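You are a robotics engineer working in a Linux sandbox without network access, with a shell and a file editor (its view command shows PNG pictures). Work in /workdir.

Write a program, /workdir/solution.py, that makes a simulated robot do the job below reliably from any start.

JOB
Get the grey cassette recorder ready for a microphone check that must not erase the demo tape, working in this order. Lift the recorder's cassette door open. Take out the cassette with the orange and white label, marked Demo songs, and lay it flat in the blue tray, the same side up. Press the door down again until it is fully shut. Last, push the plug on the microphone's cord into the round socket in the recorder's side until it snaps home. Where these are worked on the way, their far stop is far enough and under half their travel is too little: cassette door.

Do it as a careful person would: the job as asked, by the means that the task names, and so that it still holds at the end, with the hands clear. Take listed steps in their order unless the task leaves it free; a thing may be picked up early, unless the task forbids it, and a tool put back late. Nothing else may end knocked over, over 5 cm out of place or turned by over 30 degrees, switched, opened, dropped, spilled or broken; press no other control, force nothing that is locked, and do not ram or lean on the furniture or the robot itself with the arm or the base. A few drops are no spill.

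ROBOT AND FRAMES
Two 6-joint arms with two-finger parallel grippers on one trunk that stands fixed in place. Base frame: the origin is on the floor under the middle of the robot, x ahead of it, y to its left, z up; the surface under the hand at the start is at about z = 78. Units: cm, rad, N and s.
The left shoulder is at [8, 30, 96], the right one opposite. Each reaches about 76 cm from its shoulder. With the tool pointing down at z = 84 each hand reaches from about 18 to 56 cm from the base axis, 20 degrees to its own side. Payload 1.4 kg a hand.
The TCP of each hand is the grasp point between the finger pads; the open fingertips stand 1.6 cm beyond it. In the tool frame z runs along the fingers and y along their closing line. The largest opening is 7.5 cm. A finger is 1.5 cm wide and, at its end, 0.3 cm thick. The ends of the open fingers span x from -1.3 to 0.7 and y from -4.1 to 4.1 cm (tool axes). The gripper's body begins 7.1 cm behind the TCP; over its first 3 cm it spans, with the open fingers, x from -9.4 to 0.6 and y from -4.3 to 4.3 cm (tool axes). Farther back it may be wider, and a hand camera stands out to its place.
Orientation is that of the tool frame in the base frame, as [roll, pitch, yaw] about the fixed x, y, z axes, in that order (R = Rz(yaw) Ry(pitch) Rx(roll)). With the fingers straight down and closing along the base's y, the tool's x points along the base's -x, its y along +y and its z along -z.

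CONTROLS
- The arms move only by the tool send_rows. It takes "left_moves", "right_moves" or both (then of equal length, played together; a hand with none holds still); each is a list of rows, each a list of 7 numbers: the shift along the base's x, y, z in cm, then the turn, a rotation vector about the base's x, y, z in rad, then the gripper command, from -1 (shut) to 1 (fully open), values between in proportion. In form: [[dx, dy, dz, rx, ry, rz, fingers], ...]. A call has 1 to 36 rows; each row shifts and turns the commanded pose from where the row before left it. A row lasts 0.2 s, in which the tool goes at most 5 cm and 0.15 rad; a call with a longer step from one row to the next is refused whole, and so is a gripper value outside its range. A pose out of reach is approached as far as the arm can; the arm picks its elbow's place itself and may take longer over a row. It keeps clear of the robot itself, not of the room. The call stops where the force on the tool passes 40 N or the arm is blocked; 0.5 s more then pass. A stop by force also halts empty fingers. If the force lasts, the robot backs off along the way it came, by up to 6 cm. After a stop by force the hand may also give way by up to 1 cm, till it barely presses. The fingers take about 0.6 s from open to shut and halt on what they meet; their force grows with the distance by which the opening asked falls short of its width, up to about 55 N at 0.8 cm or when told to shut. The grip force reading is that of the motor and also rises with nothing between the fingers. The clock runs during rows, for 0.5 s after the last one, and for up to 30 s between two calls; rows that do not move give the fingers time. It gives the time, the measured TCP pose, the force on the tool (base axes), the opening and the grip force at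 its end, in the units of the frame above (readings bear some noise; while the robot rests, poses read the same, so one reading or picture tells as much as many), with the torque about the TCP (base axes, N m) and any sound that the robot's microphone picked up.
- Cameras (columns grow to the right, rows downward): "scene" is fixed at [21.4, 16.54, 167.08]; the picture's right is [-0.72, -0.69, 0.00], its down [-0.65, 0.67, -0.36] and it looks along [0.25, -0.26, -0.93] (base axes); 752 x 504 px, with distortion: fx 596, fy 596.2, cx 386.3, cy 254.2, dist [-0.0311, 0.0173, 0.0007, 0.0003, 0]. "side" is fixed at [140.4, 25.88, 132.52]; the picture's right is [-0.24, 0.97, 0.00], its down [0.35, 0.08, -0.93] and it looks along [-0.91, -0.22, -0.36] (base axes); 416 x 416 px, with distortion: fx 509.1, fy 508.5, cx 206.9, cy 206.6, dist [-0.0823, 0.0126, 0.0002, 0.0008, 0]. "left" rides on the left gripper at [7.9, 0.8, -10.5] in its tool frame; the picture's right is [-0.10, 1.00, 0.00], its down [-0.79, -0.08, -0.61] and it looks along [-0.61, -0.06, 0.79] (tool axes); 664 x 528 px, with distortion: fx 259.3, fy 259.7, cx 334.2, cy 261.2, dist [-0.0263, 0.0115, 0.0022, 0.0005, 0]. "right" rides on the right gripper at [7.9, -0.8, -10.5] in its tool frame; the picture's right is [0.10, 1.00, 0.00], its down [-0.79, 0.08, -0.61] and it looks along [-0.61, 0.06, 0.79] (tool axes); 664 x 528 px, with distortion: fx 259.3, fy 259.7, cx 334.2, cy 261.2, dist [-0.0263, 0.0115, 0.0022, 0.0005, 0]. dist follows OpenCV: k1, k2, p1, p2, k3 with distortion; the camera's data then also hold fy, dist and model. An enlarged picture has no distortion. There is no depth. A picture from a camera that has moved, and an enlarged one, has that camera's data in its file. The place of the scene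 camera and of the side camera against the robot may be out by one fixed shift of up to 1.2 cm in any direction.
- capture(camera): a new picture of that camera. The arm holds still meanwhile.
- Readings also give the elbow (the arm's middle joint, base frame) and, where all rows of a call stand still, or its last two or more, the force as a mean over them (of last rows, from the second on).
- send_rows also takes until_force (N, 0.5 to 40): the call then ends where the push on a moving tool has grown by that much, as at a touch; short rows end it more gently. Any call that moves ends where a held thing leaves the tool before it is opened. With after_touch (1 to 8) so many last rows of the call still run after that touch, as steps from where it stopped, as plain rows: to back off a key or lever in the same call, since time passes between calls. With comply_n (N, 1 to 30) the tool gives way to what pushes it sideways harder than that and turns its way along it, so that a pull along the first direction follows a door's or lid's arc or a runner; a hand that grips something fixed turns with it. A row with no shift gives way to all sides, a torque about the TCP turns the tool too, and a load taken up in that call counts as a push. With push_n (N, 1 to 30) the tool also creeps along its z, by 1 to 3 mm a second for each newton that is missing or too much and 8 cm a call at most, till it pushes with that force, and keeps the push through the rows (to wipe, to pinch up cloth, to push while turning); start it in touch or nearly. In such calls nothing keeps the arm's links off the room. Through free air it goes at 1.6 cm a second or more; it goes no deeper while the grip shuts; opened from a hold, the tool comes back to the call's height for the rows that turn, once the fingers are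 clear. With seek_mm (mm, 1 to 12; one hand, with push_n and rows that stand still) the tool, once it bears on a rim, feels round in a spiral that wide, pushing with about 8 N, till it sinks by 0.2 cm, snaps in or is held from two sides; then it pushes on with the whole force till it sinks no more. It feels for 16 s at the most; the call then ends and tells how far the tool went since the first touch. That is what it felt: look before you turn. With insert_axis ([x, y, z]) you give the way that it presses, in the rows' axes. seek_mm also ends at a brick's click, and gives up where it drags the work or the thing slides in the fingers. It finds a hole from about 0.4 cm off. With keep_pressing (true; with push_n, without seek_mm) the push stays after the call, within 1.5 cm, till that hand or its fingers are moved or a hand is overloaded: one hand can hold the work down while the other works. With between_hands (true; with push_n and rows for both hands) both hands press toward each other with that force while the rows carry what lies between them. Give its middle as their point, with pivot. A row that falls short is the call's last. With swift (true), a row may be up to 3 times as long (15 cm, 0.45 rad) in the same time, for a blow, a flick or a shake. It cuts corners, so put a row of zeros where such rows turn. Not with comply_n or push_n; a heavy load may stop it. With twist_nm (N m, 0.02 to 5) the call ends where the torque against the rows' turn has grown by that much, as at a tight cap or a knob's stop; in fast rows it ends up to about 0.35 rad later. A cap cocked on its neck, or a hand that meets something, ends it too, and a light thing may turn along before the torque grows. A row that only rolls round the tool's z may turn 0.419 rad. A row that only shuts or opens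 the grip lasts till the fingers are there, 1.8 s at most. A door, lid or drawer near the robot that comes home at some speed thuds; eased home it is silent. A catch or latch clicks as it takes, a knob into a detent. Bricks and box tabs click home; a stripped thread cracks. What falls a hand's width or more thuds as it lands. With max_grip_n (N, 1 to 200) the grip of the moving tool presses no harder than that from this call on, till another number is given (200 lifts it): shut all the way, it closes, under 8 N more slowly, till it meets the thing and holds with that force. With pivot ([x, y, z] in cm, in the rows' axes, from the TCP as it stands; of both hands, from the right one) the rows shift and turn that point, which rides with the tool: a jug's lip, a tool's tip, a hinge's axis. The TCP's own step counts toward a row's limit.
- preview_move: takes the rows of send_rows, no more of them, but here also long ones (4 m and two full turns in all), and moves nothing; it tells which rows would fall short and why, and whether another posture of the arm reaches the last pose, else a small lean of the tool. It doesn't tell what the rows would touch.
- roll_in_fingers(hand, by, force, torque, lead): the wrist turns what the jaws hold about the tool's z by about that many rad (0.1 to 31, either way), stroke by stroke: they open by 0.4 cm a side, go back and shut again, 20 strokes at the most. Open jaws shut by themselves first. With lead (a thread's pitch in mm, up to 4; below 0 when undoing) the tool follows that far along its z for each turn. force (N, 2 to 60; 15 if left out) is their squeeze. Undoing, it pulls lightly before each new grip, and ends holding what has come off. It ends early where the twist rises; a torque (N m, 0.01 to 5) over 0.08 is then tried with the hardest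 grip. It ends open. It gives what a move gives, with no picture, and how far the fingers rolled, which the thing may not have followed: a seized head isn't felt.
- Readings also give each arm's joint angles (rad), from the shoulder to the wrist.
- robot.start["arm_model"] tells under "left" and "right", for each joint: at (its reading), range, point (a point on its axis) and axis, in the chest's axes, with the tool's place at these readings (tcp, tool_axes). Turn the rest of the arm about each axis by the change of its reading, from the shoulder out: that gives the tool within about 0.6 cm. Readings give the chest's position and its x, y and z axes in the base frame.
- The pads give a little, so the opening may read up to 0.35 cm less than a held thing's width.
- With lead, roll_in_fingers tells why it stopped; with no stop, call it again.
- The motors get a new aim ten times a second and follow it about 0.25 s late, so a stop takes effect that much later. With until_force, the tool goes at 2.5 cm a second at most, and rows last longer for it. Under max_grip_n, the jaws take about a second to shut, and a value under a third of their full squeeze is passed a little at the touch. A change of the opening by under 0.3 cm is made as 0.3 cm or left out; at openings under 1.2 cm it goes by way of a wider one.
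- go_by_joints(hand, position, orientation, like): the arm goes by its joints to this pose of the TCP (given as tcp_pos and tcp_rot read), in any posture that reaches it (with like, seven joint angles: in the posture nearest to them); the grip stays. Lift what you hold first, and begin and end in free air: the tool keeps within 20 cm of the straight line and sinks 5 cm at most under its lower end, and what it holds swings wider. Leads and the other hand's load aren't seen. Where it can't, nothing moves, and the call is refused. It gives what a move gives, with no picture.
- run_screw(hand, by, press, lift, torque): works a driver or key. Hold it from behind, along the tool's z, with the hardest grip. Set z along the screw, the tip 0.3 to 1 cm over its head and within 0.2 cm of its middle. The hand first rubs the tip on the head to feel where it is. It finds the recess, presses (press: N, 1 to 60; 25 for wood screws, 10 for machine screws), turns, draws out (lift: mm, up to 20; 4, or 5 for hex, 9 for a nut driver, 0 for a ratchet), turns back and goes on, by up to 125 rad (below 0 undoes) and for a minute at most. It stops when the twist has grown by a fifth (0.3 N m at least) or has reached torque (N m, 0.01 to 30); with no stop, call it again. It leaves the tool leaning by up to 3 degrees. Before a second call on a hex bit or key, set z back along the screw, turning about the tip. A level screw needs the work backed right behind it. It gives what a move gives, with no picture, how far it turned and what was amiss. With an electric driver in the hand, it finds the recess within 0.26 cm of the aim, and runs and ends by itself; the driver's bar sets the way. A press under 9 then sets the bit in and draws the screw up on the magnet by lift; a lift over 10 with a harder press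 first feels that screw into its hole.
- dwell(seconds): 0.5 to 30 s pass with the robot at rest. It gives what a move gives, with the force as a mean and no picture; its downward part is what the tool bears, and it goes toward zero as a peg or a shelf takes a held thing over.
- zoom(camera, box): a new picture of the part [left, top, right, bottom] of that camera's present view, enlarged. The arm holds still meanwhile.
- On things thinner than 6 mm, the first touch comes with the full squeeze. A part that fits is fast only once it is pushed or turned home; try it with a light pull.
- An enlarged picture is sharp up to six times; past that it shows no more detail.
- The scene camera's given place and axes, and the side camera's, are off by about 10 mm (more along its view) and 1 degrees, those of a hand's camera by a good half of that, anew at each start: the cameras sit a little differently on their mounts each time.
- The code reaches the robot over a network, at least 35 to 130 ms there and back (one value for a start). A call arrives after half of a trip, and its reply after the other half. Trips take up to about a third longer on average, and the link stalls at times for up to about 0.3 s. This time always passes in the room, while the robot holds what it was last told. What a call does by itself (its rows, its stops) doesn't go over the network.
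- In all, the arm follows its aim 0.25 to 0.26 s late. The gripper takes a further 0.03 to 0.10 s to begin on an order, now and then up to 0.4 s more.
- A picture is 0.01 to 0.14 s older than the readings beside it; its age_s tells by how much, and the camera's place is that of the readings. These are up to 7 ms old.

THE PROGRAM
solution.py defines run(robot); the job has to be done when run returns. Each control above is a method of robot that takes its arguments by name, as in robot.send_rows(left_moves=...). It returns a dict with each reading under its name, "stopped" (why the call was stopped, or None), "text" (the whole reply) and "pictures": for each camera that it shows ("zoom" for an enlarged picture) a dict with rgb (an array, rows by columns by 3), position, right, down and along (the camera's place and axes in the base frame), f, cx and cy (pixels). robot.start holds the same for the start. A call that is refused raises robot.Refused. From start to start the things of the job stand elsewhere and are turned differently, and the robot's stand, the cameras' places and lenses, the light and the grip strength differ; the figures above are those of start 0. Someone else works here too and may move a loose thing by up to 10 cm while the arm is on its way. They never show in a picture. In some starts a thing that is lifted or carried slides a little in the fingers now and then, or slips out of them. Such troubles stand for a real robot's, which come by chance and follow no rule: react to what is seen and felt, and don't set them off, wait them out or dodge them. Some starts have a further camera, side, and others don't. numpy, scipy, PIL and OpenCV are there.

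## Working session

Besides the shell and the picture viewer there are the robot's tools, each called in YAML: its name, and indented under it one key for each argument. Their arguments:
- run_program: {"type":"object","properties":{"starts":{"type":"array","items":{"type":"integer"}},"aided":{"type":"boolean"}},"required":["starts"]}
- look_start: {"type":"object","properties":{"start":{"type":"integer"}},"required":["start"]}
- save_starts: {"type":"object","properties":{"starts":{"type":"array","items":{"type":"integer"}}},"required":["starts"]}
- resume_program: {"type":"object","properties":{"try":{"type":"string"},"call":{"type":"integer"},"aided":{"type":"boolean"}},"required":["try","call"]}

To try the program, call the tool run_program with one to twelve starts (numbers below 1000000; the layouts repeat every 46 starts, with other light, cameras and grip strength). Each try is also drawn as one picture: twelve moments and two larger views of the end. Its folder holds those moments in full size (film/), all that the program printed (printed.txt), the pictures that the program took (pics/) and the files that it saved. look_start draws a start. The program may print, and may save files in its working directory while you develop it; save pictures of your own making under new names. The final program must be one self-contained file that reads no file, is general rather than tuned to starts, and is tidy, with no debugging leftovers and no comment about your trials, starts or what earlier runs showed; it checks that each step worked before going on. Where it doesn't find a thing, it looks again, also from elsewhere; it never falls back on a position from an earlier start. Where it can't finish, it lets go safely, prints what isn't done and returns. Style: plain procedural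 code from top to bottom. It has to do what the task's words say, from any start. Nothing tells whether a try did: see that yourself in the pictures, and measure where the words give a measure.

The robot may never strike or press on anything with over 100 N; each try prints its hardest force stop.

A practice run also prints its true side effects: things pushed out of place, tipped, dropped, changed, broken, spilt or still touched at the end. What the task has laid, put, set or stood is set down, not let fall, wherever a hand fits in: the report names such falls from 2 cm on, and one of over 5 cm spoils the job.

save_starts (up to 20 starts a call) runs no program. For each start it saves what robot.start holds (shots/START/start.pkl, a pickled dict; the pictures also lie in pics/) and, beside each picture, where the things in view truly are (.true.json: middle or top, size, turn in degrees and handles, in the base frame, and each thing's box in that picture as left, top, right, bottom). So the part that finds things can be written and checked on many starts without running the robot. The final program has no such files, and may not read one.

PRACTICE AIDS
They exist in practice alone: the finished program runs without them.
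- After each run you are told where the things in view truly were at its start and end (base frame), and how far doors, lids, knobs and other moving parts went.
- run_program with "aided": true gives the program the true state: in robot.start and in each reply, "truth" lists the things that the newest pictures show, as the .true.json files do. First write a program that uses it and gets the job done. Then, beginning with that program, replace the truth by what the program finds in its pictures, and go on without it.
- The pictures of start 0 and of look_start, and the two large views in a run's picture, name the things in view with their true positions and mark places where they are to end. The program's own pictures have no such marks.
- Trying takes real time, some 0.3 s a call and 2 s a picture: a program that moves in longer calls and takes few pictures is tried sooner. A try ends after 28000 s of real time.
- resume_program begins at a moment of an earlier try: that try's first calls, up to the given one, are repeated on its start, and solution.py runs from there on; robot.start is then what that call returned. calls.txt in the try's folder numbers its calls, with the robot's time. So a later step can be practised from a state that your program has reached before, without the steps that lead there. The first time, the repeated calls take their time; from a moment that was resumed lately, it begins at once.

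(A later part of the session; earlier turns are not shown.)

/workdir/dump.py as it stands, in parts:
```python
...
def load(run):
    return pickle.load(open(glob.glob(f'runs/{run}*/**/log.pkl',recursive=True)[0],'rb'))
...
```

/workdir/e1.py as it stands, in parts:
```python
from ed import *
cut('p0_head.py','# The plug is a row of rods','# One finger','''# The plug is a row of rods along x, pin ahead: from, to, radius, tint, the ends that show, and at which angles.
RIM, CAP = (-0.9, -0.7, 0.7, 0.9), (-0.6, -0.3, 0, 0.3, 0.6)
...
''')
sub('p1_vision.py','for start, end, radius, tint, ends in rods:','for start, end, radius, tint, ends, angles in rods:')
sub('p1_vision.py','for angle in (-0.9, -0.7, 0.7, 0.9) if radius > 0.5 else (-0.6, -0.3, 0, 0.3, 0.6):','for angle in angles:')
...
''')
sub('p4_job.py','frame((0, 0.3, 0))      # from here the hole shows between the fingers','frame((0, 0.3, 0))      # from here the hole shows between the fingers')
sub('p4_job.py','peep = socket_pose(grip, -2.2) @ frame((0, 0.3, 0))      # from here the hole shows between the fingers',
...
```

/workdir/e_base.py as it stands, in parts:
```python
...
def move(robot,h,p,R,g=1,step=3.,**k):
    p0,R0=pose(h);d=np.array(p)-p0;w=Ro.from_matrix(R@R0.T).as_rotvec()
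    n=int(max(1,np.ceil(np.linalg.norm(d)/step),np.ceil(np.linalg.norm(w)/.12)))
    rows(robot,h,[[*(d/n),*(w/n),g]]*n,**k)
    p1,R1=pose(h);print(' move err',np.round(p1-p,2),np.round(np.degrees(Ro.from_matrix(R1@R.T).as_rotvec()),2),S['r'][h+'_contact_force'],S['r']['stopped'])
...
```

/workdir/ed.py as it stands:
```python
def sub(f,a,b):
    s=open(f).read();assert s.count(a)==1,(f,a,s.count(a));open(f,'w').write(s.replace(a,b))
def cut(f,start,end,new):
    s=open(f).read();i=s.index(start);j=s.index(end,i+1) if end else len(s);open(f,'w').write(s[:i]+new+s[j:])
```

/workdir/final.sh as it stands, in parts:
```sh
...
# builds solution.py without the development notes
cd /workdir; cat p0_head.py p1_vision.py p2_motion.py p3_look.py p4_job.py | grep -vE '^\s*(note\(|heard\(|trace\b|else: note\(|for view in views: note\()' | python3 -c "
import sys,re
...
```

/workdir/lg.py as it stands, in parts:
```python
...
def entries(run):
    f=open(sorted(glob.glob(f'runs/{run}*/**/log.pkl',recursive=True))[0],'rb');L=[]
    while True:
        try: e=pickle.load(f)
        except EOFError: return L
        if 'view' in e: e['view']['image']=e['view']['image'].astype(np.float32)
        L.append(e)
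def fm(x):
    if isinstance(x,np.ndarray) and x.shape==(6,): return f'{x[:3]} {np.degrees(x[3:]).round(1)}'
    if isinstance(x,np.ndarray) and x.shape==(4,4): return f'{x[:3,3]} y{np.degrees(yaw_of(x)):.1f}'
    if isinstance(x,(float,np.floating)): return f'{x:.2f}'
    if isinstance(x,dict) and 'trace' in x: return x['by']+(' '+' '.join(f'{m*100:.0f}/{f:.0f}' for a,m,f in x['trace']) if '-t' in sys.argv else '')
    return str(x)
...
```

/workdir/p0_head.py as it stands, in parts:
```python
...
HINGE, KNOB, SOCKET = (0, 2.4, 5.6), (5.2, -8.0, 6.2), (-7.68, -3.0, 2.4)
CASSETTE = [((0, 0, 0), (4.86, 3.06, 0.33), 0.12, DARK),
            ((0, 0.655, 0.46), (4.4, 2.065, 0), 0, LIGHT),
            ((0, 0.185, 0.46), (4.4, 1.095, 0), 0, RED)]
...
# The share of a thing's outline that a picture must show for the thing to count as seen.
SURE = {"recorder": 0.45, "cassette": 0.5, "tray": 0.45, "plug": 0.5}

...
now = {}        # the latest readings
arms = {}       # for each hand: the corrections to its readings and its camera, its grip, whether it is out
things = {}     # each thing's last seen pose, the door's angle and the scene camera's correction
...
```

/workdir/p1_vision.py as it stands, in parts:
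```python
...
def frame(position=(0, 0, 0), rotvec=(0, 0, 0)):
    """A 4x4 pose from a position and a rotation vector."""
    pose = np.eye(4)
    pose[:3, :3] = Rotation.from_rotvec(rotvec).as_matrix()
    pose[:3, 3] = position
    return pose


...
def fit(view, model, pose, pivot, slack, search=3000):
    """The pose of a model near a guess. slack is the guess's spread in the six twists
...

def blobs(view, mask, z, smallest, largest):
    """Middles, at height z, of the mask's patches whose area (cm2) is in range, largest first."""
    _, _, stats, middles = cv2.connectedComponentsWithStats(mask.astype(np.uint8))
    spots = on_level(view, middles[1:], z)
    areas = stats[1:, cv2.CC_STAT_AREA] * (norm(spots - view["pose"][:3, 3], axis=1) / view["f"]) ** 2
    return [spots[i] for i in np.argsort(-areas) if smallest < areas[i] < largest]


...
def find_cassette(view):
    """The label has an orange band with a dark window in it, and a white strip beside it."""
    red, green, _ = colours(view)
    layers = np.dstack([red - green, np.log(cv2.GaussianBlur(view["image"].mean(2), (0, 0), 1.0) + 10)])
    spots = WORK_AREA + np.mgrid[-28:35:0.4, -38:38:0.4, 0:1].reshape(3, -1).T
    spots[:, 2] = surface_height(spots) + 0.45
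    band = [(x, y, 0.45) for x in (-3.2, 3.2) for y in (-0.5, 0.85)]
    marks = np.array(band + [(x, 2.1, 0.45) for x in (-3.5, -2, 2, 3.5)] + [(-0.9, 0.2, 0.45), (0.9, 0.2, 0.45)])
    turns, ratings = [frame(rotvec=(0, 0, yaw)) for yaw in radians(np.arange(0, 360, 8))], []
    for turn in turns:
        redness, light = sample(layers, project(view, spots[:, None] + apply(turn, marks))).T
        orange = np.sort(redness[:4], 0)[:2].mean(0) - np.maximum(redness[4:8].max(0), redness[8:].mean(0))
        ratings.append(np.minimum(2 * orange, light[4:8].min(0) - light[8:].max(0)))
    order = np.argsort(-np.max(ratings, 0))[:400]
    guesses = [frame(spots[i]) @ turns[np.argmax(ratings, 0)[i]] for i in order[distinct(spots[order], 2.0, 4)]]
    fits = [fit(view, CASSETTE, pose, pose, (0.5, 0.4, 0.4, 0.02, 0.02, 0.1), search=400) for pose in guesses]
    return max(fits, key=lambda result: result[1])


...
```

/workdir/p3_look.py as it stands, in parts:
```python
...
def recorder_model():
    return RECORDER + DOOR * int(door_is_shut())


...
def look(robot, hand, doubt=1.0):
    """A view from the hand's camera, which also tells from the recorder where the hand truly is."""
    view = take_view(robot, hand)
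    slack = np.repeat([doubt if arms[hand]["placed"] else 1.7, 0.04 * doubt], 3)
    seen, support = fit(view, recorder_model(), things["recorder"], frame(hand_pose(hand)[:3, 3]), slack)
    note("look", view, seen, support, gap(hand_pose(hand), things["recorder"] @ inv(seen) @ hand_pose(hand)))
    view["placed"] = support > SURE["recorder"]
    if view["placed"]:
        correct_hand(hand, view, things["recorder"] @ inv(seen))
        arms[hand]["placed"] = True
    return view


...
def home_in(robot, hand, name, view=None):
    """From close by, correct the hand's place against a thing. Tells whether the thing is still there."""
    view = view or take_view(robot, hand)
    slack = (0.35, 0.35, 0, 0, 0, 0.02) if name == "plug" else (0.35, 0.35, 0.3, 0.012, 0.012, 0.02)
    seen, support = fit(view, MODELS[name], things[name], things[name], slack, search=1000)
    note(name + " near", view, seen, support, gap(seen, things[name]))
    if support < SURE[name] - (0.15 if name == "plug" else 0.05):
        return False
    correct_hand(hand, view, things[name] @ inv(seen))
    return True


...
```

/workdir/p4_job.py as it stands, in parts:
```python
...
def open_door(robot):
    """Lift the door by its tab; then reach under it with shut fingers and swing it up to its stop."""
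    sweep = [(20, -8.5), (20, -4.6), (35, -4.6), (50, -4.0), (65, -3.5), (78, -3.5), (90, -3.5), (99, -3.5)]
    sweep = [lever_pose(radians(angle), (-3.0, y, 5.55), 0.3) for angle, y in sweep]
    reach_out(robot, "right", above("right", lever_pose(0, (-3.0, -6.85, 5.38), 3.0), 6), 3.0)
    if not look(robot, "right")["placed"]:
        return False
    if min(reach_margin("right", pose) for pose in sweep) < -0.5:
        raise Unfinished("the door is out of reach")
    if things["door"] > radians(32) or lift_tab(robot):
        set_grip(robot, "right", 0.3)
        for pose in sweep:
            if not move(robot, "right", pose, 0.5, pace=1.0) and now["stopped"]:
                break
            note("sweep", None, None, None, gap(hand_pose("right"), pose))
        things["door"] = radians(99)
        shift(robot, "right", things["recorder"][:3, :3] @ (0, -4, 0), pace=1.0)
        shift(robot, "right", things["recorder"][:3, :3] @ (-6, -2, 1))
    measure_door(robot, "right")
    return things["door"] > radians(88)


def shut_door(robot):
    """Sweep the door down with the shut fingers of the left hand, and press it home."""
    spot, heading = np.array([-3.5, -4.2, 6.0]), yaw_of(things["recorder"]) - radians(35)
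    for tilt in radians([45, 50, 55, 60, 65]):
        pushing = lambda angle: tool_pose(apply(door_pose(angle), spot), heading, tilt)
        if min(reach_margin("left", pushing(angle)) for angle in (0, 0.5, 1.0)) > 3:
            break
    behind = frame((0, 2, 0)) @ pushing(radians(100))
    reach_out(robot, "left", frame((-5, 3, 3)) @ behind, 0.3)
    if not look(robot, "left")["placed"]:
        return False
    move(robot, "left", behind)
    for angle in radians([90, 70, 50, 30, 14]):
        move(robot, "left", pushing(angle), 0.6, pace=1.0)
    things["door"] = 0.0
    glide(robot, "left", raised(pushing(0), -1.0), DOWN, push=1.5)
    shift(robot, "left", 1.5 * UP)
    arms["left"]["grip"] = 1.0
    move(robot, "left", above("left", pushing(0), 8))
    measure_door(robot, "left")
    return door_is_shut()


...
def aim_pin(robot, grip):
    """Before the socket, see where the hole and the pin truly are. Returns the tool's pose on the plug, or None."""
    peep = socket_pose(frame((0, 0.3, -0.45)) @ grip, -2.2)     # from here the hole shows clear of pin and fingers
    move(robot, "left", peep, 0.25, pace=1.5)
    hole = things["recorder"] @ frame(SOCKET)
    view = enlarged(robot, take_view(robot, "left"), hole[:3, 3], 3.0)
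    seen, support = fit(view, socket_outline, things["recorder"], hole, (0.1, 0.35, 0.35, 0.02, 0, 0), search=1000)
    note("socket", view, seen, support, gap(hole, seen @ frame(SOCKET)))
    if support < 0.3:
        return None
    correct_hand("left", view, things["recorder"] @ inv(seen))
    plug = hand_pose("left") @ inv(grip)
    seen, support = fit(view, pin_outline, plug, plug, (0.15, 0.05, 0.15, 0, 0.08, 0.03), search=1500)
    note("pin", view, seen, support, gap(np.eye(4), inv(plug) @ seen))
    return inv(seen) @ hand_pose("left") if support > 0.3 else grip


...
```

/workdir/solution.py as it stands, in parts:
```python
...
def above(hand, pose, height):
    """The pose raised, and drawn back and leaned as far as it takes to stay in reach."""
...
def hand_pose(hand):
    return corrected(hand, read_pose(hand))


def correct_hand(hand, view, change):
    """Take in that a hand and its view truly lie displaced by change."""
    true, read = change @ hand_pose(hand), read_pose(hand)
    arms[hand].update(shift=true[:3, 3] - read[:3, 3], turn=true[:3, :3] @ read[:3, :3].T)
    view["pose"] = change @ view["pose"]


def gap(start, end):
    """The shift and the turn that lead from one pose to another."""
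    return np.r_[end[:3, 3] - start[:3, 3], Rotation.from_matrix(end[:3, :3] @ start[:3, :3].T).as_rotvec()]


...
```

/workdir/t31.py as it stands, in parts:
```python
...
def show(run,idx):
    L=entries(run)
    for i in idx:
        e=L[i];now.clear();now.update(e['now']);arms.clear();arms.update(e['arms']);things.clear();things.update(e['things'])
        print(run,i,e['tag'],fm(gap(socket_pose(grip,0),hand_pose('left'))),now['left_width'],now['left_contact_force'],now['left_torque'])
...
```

View /workdir/v/d.png

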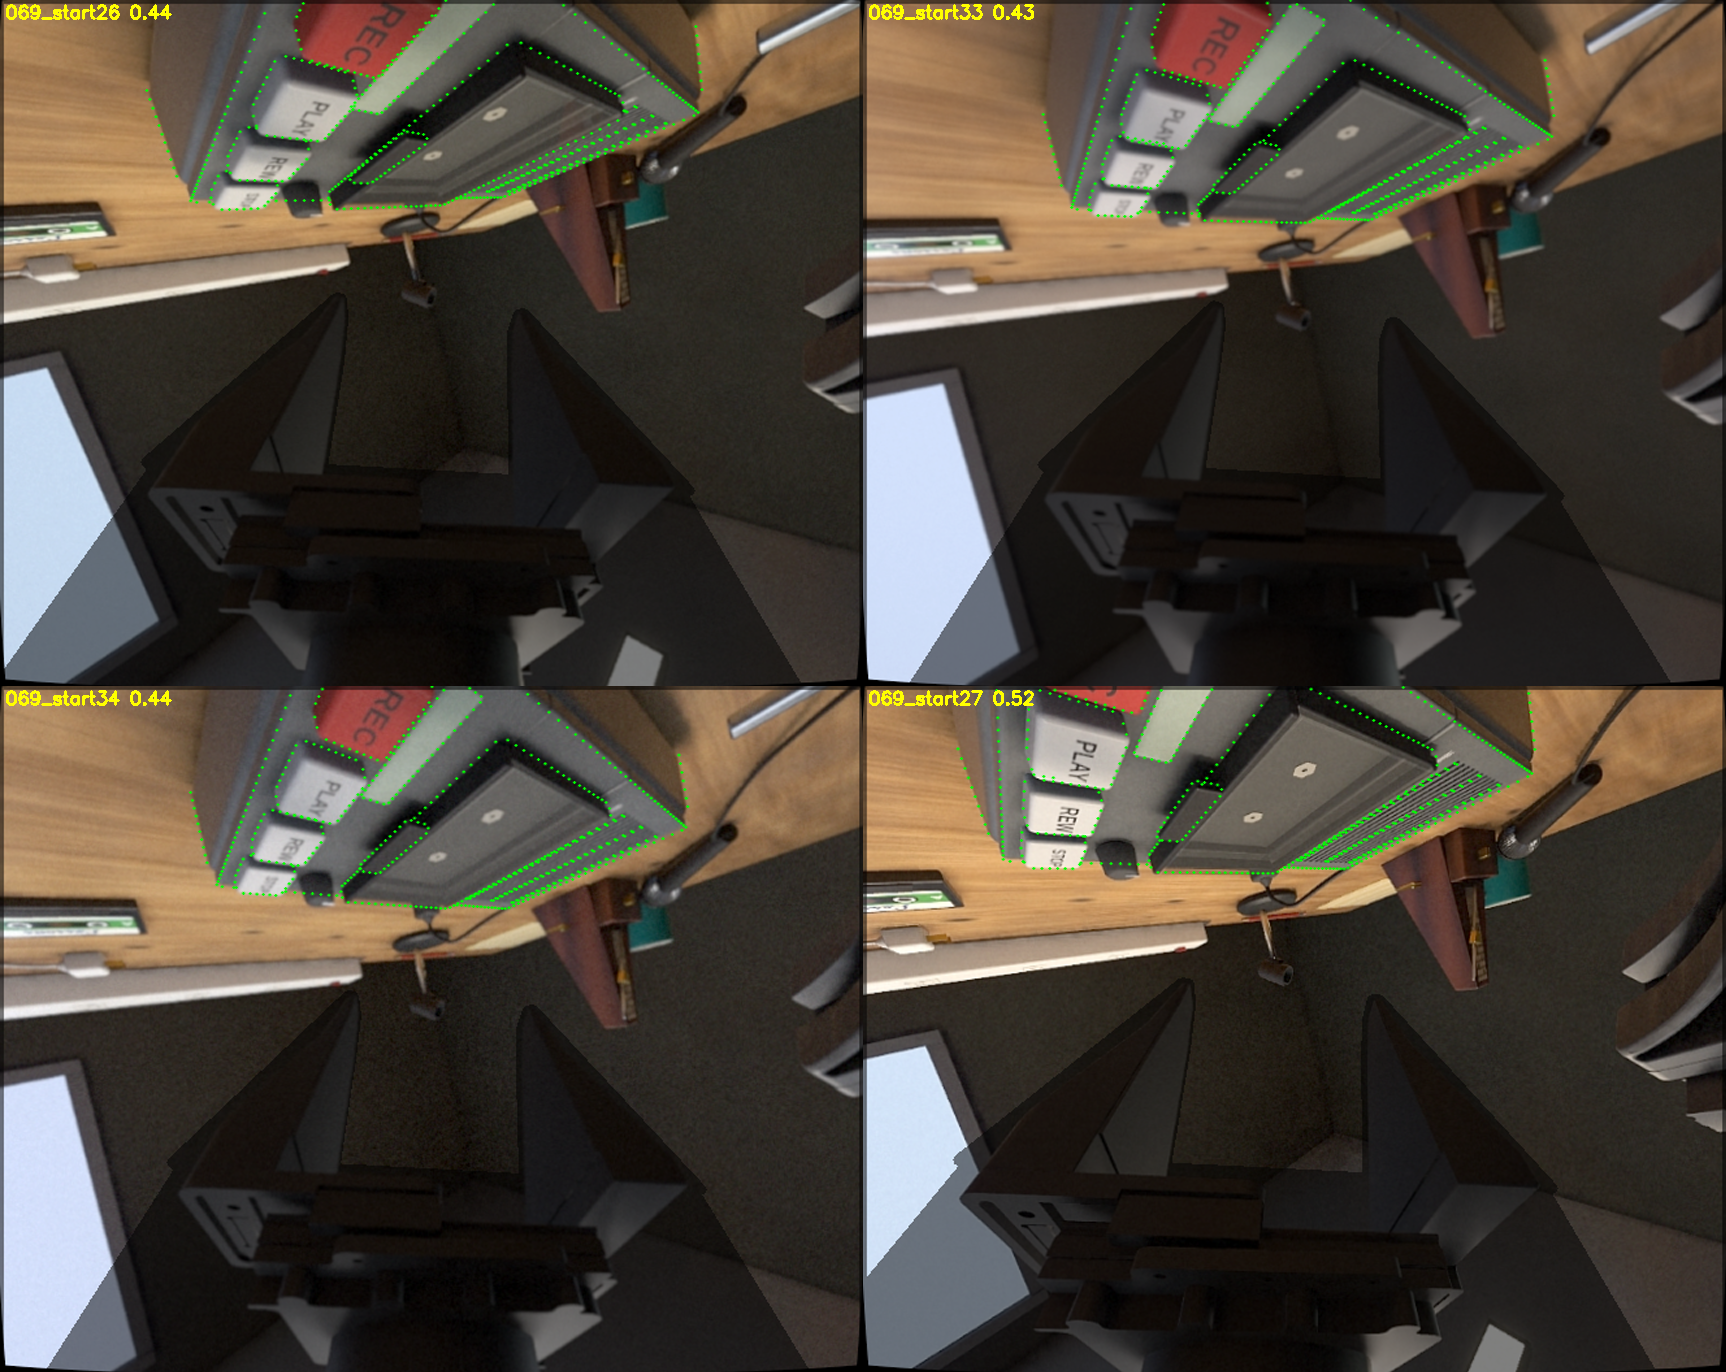

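```bash
cd /workdir && cat > t46.py <<'E'
from lg import *
from collections import defaultdict
rng=np.random.default_rng(int(sys.argv[1]));F=sorted(glob.glob('/tmp/looks/*.pkl'));rng.shuffle(F);G=defaultdict(list);t0=time.time()
for f in F:
    if time.time()-t0>270: break
    e=pickle.load(open(f,'rb'))
    if e['support']<0.4: continue
    v=e['view'];v['image']=v['image'].astype(np.float32);things.update(e['things']);arms.update(e['arms']);now.update(e['now']);h=v['camera']
    d=rng.normal(size=3);d*=rng.uniform(3,6)/norm(d)
    guess=frame(d)@e['pose']
    s,sup=fit(v,recorder_model(),guess,frame(hand_pose(h)[:3,3]),np.repeat([1,0.04],3))
    err=norm((s@inv(e['pose'])@hand_pose(h)-hand_pose(h))[:3,3])
    G['right' if err<0.5 else 'wrong'].append((sup,err,e['support'],f[11:-4]))
for k,v in G.items():
    print(k,len(v),np.percentile([x[0] for x in v],[0,5,50,90,97,100]).round(2))
for x in sorted(G['wrong'])[::-1][:8]: print('%.2f err %.1f true %.2f %s'%x)
E
export OMP_NUM_THREADS=1 OPENBLAS_NUM_THREADS=1; python3 t46.py 1 > /tmp/a1 & python3 t46.py 2 > /tmp/a2; wait; cat /tmp/a1 /tmp/a2
python3 - <<'E'
from lg import *
for f in sorted(glob.glob('/tmp/looks/*.pkl')):
    e=pickle.load(open(f,'rb'))
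    if e['support']<0.45 and 'plug_right' not in f: print(f[11:-4],round(e['support'],2),fm(e['more'][0]))
E
```

```text
right 189 [0.41 0.44 0.62 0.73 0.75 0.77]
wrong 57 [0.16 0.2  0.42 0.56 0.59 0.6 ]
0.60 err 0.8 true 0.65 028_start19_157_plug_left
0.60 err 0.6 true 0.63 061_start31_095_plug_left
0.59 err 0.8 true 0.66 061_start23_018_clea_left
0.59 err 1.1 true 0.66 028_start20_144_plug_left
0.58 err 0.5 true 0.60 050_start25_018_clea_left
0.58 err 0.6 true 0.55 028_start14_088_plug_left
0.55 err 2.5 true 0.75 061_start20_069_lay_right
0.53 err 0.6 true 0.55 061_start20_020_clea_left
right 188 [0.41 0.44 0.63 0.73 0.75 0.77]
wrong 60 [0.16 0.2  0.38 0.5  0.6  0.63]
0.63 err 0.6 true 0.66 069_start33_018_clea_left
0.61 err 0.5 true 0.63 050_start22_020_clea_left
0.60 err 1.1 true 0.63 028_start14_019_clea_left
0.54 err 0.5 true 0.61 050_start24_033_open_right
0.53 err 0.6 true 0.59 050_start25_107_plug_left
0.52 err 1.7 true 0.65 028_start19_157_plug_left
0.50 err 3.0 true 0.63 050_start31_098_plug_left
0.48 err 0.5 true 0.56 028_start19_116_lay_right
028_start14_060_lay_right 0.41 [-0.1   0.2   0.14] [0.4 0.7 0.1]
028_start16_061_lay_right 0.15 [0.57 0.65 1.18] [ 2.6 -1.4 -0.6]
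028_start18_012_clea_left 0.39 [1.75 3.72 2.76] [-2.4 -4.3  0.5]
028_start18_044_open_right 0.44 [-0.01 -0.06  0.07] [-0.1  0.1 -0.1]
028_start18_062_open_right 0.41 [ 0.   -0.04 -0.02] [-0.1  0.  -0.2]
028_start18_080_open_right 0.4 [ 0.04 -0.01  0.05] [-0.   0.2 -0.4]
028_start19_009_clea_left 0.44 [-0.28 -0.52 -0.41] [ 0.2 -1.5  0.6]
028_start21_053_lay_right 0.44 [-0.95  0.61 -0.16] [1.6 1.  0.9]
050_start24_065_lay_right 0.0 [0. 0. 0.] [0. 0. 0.]
050_start28_053_lay_right 0.42 [-0.03  0.73 -0.19] [ 0.7 -0.9 -0.6]
050_start31_054_lay_right 0.43 [-0.7  -0.52  1.34] [ 2.9  0.9 -0.2]
050_start31_066_lay_right 0.44 [-1.02 -0.12  1.28] [ 2.6  1.1 -0.3]
050_start31_077_lay_right 0.4 [-1.36  0.92  0.98] [4.9 0.7 0.4]
050_start35_009_clea_left 0.4 [ 0.25 -0.51 -0.17] [ 0.3 -0.6  0.2]
061_start23_053_lay_right 0.0 [0. 0. 0.] [ 0.  0. -0.]
061_start24_009_clea_left 0.23 [0.28 0.35 0.15] [ 0.7  0.4 -0.4]
061_start24_053_lay_right 0.0 [-0.  0.  0.] [0. 0. 0.]
061_start31_074_lay_right 0.42 [-0.68  0.81 -0.01] [ 3.6 -0.1  0.7]
061_start35_009_clea_left 0.4 [ 0.21 -0.64 -0.19] [ 0.3 -0.6  0.3]
061_start35_020_clea_left 0.36 [ 0.16 -0.54 -0.51] [ 0.2 -0.7  0.4]
069_start27_053_lay_right 0.44 [-0.29  0.08  0.07] [-0.5  0.7 -0.9]
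069_start29_010_clea_right 0.43 [ 0.13 -0.06  0.16] [0.1 0.2 0.1]
069_start29_012_clea_right 0.43 [-0.08  0.45  0.09] [-0.   0.5  0.3]
069_start29_067_lay_right 0.39 [-1.07  0.04 -0.06] [ 0.1 -1.1  0.6]
069_start32_053_lay_right 0.44 [-0.67  0.78 -0.  ] [1.3 1.  0.7]
069_start33_053_lay_right 0.42 [-1.01  0.28 -0.03] [1.1 0.8 0. ]
069_start34_011_clea_right 0.42 [ 0.03  0.09 -0.34] [-0.1  0.4 -0.5]
069_start34_020_clea_right 0.42 [ 0.04  0.07 -0.37] [-0.   0.4 -0.6]
069_start34_029_clea_right 0.44 [-0.04  0.14 -0.33] [-0.2  0.1 -0.5]
```

```bash
cd /workdir && python3 lg.py 069_start34 6:40 | cut -c1-170; python3 lg.py 069_start29 6:20 | cut -c1-170; python3 lg.py 069_start34 12 13 16 22 31 34 
```

```text
6 t19.0 STEP clear the door    
7 t23.5 cassette scene [52.33  7.66 78.42] y-92.6 0.23  
8 t27.5 look left [60.53 15.35 77.99] y-0.3 0.69 [0.07 0.03 0.  ] [-0. -0.  0.]  
9 t27.5 cassette left [59.96 12.66 84.5 ] y74.3 0.74  
10 t33.6 plan  right 60.00 [-2.93  0.    0.99] y180.0  
11 t37.8 look right [60.59 15.34 78.37] y0.3 0.42 [ 0.03  0.09 -0.34] [-0.1  0.4 -0.5]  
12 t37.8 cassette right [59.81 12.6  84.82] y74.5 0.69  
13 t43.2 cassette near right [59.83 12.64 84.87] y74.5 0.45 [-0.02 -0.04 -0.05] [-0.2  0.1  0. ]  
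14 t50.8 recorder scene [60.61 15.38 78.  ] y-0.3 0.69  
15 t50.8 STEP clear the door    
16 t50.8 cassette scene [52.33  7.56 78.43] y-92.6 0.22  
17 t59.5 look left [60.6  15.37 77.99] y-0.3 0.70 [ 0.02 -0.01  0.02] [0.1 0.  0. ]  
18 t59.5 cassette left [59.97 12.66 84.51] y74.2 0.74  
19 t66.0 plan  right 60.00 [-2.93  0.    0.99] y180.0  
20 t70.2 look right [60.59 15.35 78.39] y0.4 0.42 [ 0.04  0.07 -0.37] [-0.   0.4 -0.6]  
21 t70.2 cassette right [59.87 12.65 84.85] y74.6 0.70  
22 t75.0 cassette near right [59.84 12.65 84.87] y74.5 0.44 [ 0.02 -0.   -0.02] [-0.2  0.   0.1]  
23 t82.5 recorder scene [60.62 15.38 78.  ] y-0.3 0.69  
24 t82.5 STEP clear the door    
25 t82.5 cassette scene [52.37  8.61 78.45] y-92.8 0.22  
26 t91.4 look left [60.64 15.38 78.02] y-0.2 0.69 [-0.01  0.01 -0.02] [-0.  0. -0.]  
27 t91.4 cassette left [59.91 12.62 84.55] y74.2 0.74  
28 t97.4 plan  right 55.00 [-4.11  0.    1.06] y180.0  
29 t101.6 look right [60.6  15.34 78.37] y0.3 0.44 [-0.04  0.14 -0.33] [-0.2  0.1 -0.5]  
30 t101.6 cassette right [59.92 12.69 84.8 ] y74.5 0.72  
31 t105.5 cassette near right [59.9  12.69 84.93] y74.3 0.50 [ 0.02 -0.   -0.13] [-0.  -0.   0.1]  
32 t110.0 creep  [ 0.1  -0.09  0.08] [-0.1 -0.  -0.3] [0.04 0.24 0.49] [ 0.1 -0.1 -0.2] glide/pick_cassette  
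33 t112.2 gripped    
34 t119.1 cassette held right [45.12  7.94 84.24] y0.0 0.32 [0.18 0.   0.53] [ 0.1 -5.1  0. ]  
35 t120.8 cassette held right [46.83  9.46 81.8 ] y-0.4 0.33 [ 0.09 -0.    0.67] [-0.  -6.9  0. ]  
36 t135.0 creep  [-0.26 -0.19  0.04] [-0.5  1.1  0.4] [-0.99 -0.98 -2.28] [-2.7  3.6  0.6] glide/set_down  
37 t139.1 creep  [-0.16 -0.14 -0.04] [-0.6  0.6  0.2] [-1.49 -1.42 -2.76] [-4.   5.   1.1] glide/set_down  
38 t146.3 look right [60.18 15.7  77.67] y-0.3 0.56 [ 0.3  -0.17  0.21] [-0.7 -0.7  0. ]  
39 t146.3 cassette right [47.05  8.44 78.55] y7.5 0.69  
6 t17.1 STEP clear the door    
7 t21.5 cassette scene [45.54 16.69 78.19] y-90.4 0.20  
8 t25.7 look left [54.98 10.44 77.93] y0.3 0.63 [ 0.02 -0.05  0.05] [-0.  -0.1 -0.1]  
9 t25.7 cassette left [56.01  4.47 84.56] y-103.7 0.48  
10 t34.4 look right [55.03 10.35 77.89] y0.1 0.43 [ 0.13 -0.06  0.16] [0.1 0.2 0.1]  
11 t34.4 cassette right [58.61  9.28 83.44] y71.0 0.34  
12 t39.8 look right [55.41  9.87 78.  ] y-0.0 0.43 [-0.08  0.45  0.09] [-0.   0.5  0.3]  
13 t39.8 cassette right [56.89  4.16 84.33] y76.0 0.74  
14 t45.4 plan  right 40.00 [-3.73  0.    1.23] y180.0  
15 t49.0 look right [54.83 10.13 77.95] y0.6 0.55 [-0.01  0.24  0.04] [ 0.  -0.6 -0.4]  
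16 t49.0 cassette right [56.33  4.35 84.5 ] y75.9 0.76  
17 t52.0 cassette near right [56.33  4.36 84.57] y75.8 0.69 [-0.   -0.02 -0.07] [ 0.1 -0.   0.1]  
18 t61.0 creep  [0.05 0.06 0.33] [ 0.  -0.   0.1] [-0.15 -0.01 -0.64] [-0.2  0.3 -0. ] glide/pick_cassette  
19 t63.1 gripped    
```

View /workdir/v/d.png

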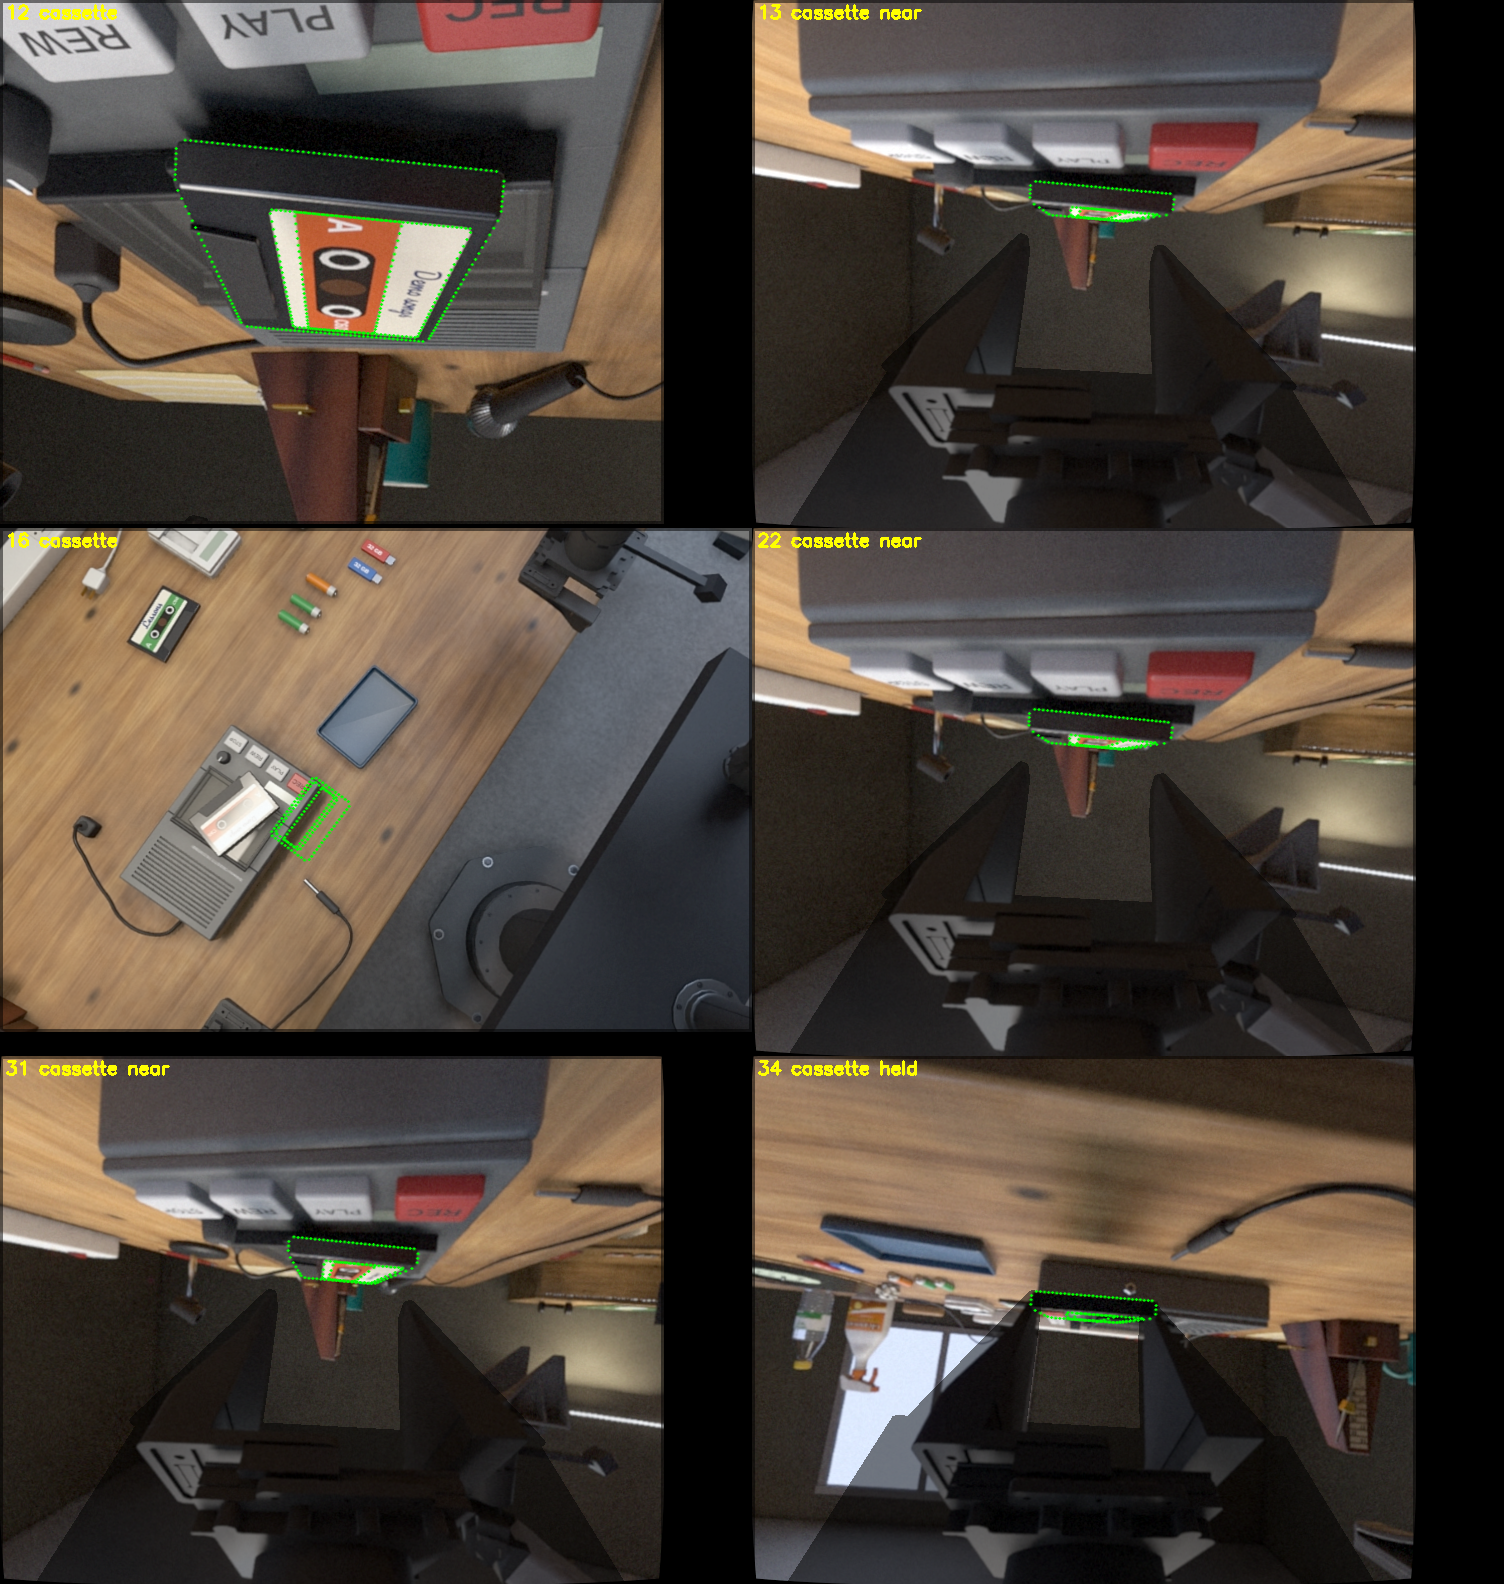

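```bash
cd /workdir && cat > t47.py <<'E'
from lg import *
import os
from collections import defaultdict
G=defaultdict(list);os.makedirs('/tmp/views',exist_ok=True)
for d in sorted(glob.glob('runs/0[2-9]*')):
    if int(d[5:8]) not in (26,28,31,50,61,69) or not os.path.exists(d+'/log.pkl'): continue
    f=open(d+'/log.pkl','rb');i=-1
    while True:
        try: e=pickle.load(f);i+=1
        except EOFError: break
        if 'view' in e and e['support'] is not None and e['tag'] not in('look','fingers','pin'):
            k=e['tag']+('@s' if e['view']['camera']=='scene' else '')
            G[k].append((e['support'],f"{d[5:8]}_{d[14:]}/{i}"+(' d%.2f'%norm(e['more'][0][:3]) if e['more'] else '')))
            if e['tag'] in('cassette','socket','cassette near'): pickle.dump(e,open(f"/tmp/views/{d[5:]}_{i:03d}_{k.replace(' ','_')}.pkl",'wb'))
for k,v in G.items():
    v.sort();print(k,len(v),'med %.2f'%v[len(v)//2][0],' | '.join('%.2f %s'%x for x in v[:9]))
E
python3 t47.py; python3 lg.py 069_start29 7 9 11 13
```

```text
recorder@s 104 med 0.72 0.64 050_25/2 | 0.64 050_31/17 | 0.64 061_25/2 | 0.65 050_24/2 | 0.65 061_24/2 | 0.65 050_31/2 | 0.65 061_35/16 | 0.65 061_35/2 | 0.65 061_31/2
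cassette@s 63 med 0.77 0.12 061_20/7 | 0.13 031_20/7 | 0.14 028_20/20 | 0.14 050_22/7 | 0.15 028_20/7 | 0.17 026_5/7 | 0.17 028_14/7 | 0.18 028_21/7 | 0.19 028_16/7
cassette 193 med 0.77 0.34 069_29/11 | 0.43 050_35/69 | 0.43 050_35/76 | 0.46 050_35/97 | 0.47 050_35/55 | 0.48 069_29/9 | 0.48 050_35/90 | 0.48 050_35/62 | 0.51 050_35/83
cassette near 91 med 0.74 0.12 069_29/50 d0.57 | 0.14 061_31/45 d0.44 | 0.18 026_7/44 d0.60 | 0.23 031_19/49 d1.04 | 0.25 028_16/45 d0.85 | 0.27 028_14/44 d1.09 | 0.33 061_20/63 d1.16 | 0.44 069_34/22 d0.03 | 0.45 069_34/13 d0.06
cassette held 160 med 0.71 0.32 069_34/34 d0.57 | 0.32 028_19/18 d0.71 | 0.33 050_35/14 d0.09 | 0.33 069_34/35 d0.67 | 0.37 031_19/19 d0.19 | 0.39 050_35/15 d0.12 | 0.40 028_20/32 d0.48 | 0.40 028_19/37 d0.26 | 0.41 061_20/16 d0.24
tray@s 36 med 0.87 0.80 026_10/38 | 0.81 050_31/51 | 0.82 061_31/40 | 0.82 028_16/40 | 0.83 028_17/37 | 0.84 031_14/41 | 0.84 028_14/39 | 0.85 031_18/41 | 0.85 061_23/39
tray 70 med 0.79 0.60 026_11/46 | 0.61 050_28/48 | 0.63 026_10/47 | 0.65 026_8/48 | 0.66 028_16/57 | 0.67 069_32/48 | 0.68 069_29/62 | 0.68 028_21/49 | 0.69 028_14/56
tray near 35 med 0.69 0.51 050_28/50 d0.19 | 0.53 028_16/59 d0.13 | 0.58 050_22/52 d0.04 | 0.58 050_31/74 d0.20 | 0.61 028_17/48 d0.07 | 0.63 061_31/71 d0.10 | 0.63 026_9/55 d0.09 | 0.65 026_8/50 d0.17 | 0.65 028_14/58 d0.09
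plug@s 59 med 0.66 0.31 028_19/148 | 0.46 031_19/98 | 0.61 069_33/84 | 0.62 069_33/75 | 0.63 061_35/77 | 0.63 028_17/63 | 0.64 028_21/66 | 0.64 026_8/65 | 0.64 069_33/93
plug 69 med 0.71 0.11 031_19/102 | 0.13 028_19/150 | 0.13 031_19/100 | 0.19 031_19/104 | 0.20 028_19/152 | 0.21 028_19/156 | 0.21 028_19/154 | 0.24 031_19/108 | 0.24 028_19/160
plug near 57 med 0.61 0.42 031_20/149 d0.42 | 0.45 031_20/116 d0.23 | 0.49 028_20/121 d0.30 | 0.50 031_20/101 d0.32 | 0.54 061_20/96 d0.26 | 0.56 061_23/69 d0.17 | 0.56 069_33/78 d0.28 | 0.56 031_20/122 d0.19 | 0.57 050_31/118 d0.09
socket 44 med 0.39 0.23 050_31/111 d0.23 | 0.23 031_20/109 d0.94 | 0.25 031_20/107 d1.07 | 0.30 050_25/90 d0.09 | 0.31 026_9/80 d0.12 | 0.32 050_28/75 d0.12 | 0.32 028_20/135 d0.14 | 0.33 026_10/74 d0.02 | 0.33 061_31/109 d0.11
plug home 31 med 0.33 0.16 028_19/145 d0.08 | 0.19 031_19/95 d0.03 | 0.30 061_25/81 d0.06 | 0.31 061_24/81 d0.02 | 0.31 028_14/89 d0.35 | 0.31 026_7/95 d0.30 | 0.32 069_27/82 d0.05 | 0.32 061_20/113 d0.06 | 0.32 028_20/159 d0.31
```

View /workdir/v/d.png

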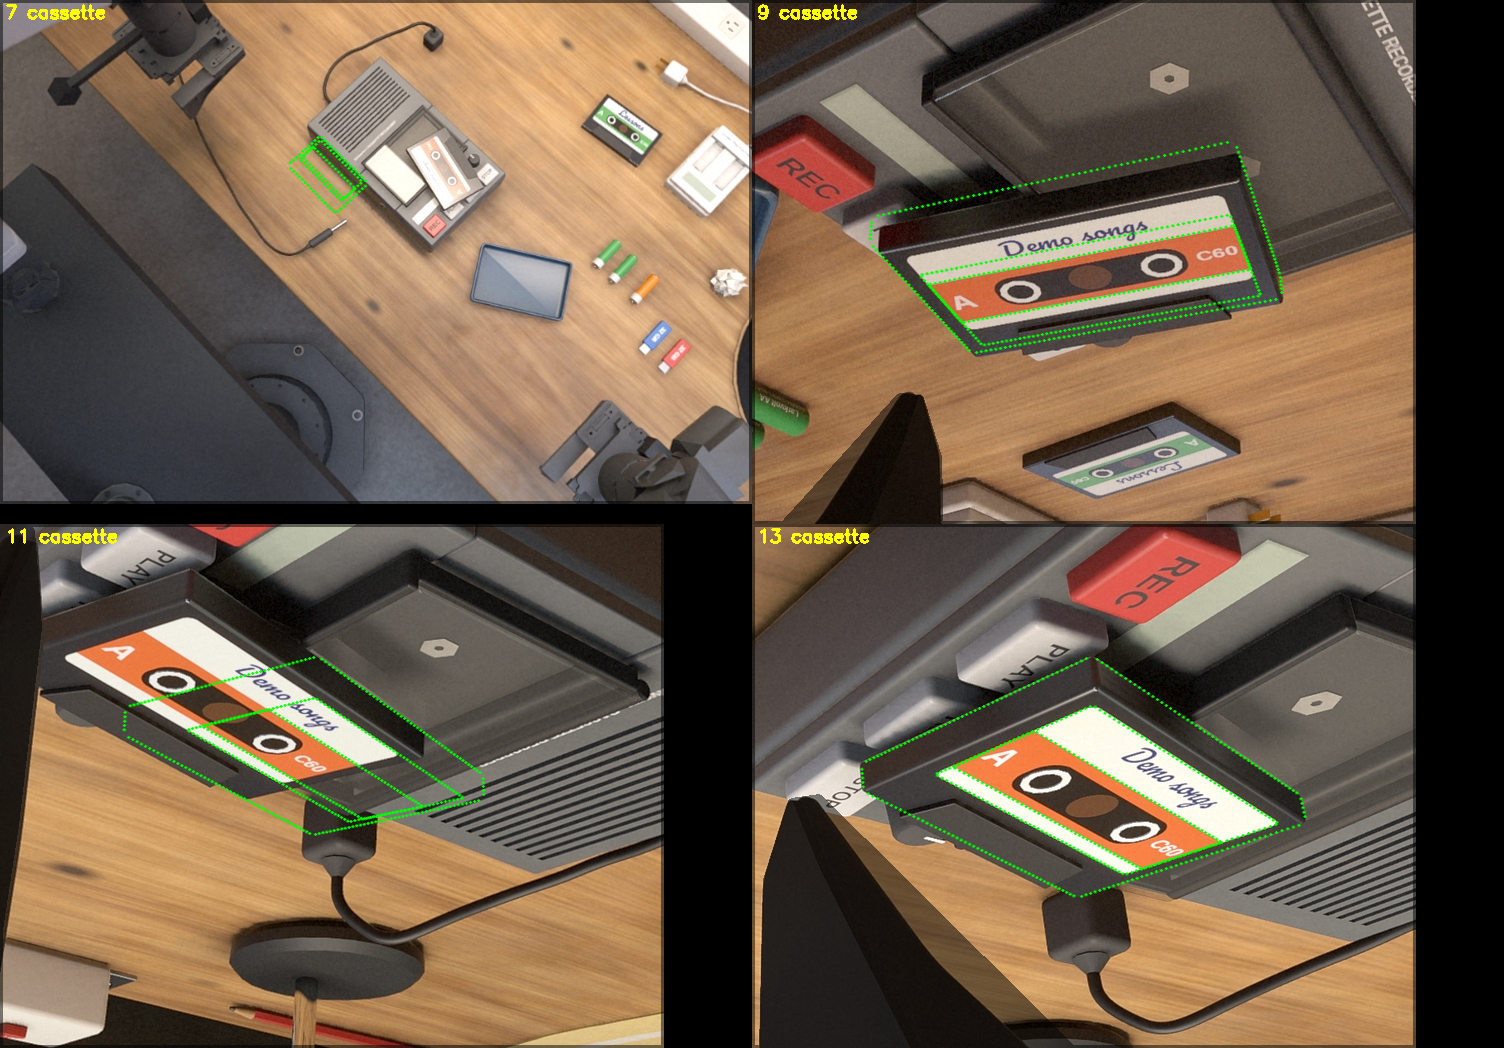

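```bash
cd /workdir && cp p1_vision.py /tmp/p1_old.py && cat > e2.py <<'E'
from ed import *
sub('p1_vision.py','''    fits = [fit(view, CASSETTE, pose, pose, (0.5, 0.4, 0.4, 0.02, 0.02, 0.1), search=400) for pose in guesses]
''','''    guesses += [pose @ frame((0, 0.7, 0), (0, 0, np.pi)) for pose in guesses]
    fits = [fit(view, CASSETTE, pose, pose, (0.5, 0.4, 0.4, 0.02, 0.02, 0.1), search=400) for pose in guesses]
''')
sub('p1_vision.py','''def blobs(''','''def trusted(support, change, spread, least=0.33):
    """Whether to believe a fit: the farther it strayed from its guess, the more of the outline must show."""
    return support > least + 0.04 * norm(change[:3]) / spread


def blobs(''')
sub('p3_look.py','''    view["placed"] = support > SURE["recorder"]
    if view["placed"]:
        correct_hand(hand, view, things["recorder"] @ inv(seen))
        arms[hand]["placed"] = True
    return view
''','''    change = things["recorder"] @ inv(seen)
    view["placed"] = trusted(support, gap(hand_pose(hand), change @ hand_pose(hand)), slack[0])
    if view["placed"]:
        correct_hand(hand, view, change)
        arms[hand]["placed"] = True
    return view


def place_hand(robot, hand):
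    """Tells whether the hand's camera makes out the recorder, from where it is or else from higher up."""
    for height in (3, 4):
        if look(robot, hand)["placed"]:
            return True
        move(robot, hand, above(hand, hand_pose(hand), height))
    return look(robot, hand)["placed"]
''')
sub('p3_look.py','''    if support < SURE[name] - (0.15 if name == "plug" else 0.05):
''','''    if not trusted(support, gap(seen, things[name]), slack[0]):
''')
sub('p0_head.py','SURE = {"recorder": 0.45, "cassette": 0.5,','SURE = {"cassette": 0.5,')
sub('p4_job.py','''3.0), 6), 3.0)
    if not look(robot, "right")["placed"]:''','''3.0), 6), 3.0)
    if not place_hand(robot, "right"):''')
sub('p4_job.py','''    if not look(robot, "left")["placed"]:''','''    if not place_hand(robot, "left"):''')
sub('p4_job.py','''    if not look(robot, "right")["placed"]:''','''    if not place_hand(robot, "right"):''')
sub('p4_job.py','''    if support < 0.3:
        return None
''','''    if not trusted(support, gap(hole, seen @ frame(SOCKET)), 0.35, least=0.2):
        return None
''')
E
python3 e2.py; cat > t48.py <<'E'
from lg import *
import re
old={};exec(open('/workdir/p0_head.py').read()+open('/tmp/p1_old.py').read(),old);old['things']=things
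F=[f for f in sorted(glob.glob('/tmp/looks/*_clea_*.pkl'))][int(sys.argv[1])::2]
n=0;t=0
for f in F:
    e=pickle.load(open(f,'rb'))
    v=e['view'];v['image']=v['image'].astype(np.float32);things.update(e['things'])
    if e['support']>0.33: v['pose']=things['recorder']@inv(e['pose'])@v['pose']
    a=old['find_cassette'](v);t0=time.time();b=find_cassette(v);t+=time.time()-t0;n+=1
    if b[1]<0.55 or abs(a[1]-b[1])>0.02: print(f[11:-4],'old %.2f'%a[1],fm(a[0]),'new %.2f'%b[1],fm(b[0]))
print(n,t/n)
E
export OMP_NUM_THREADS=1 OPENBLAS_NUM_THREADS=1; python3 t48.py 0 > /tmp/a1 & python3 t48.py 1 > /tmp/a2; wait; cat /tmp/a1 /tmp/a2
```

```text
061_start24_009_clea_left old 0.42 [66.34 10.91 84.58] y88.9 new 0.51 [65.41 12.2  85.13] y-90.7
069_start29_008_clea_left old 0.44 [56.25  4.35 84.59] y-104.3 new 0.70 [56.48  4.24 84.47] y75.9
39 1.9365639503185565
050_start31_021_clea_left old 0.24 [48.97  4.1  83.38] y-92.7 new 0.24 [48.97  4.1  83.38] y-92.7
069_start29_010_clea_right old 0.31 [65.83  9.75 78.29] y-102.9 new 0.31 [66.76  9.54 78.62] y74.9
39 1.9244085152943928
```

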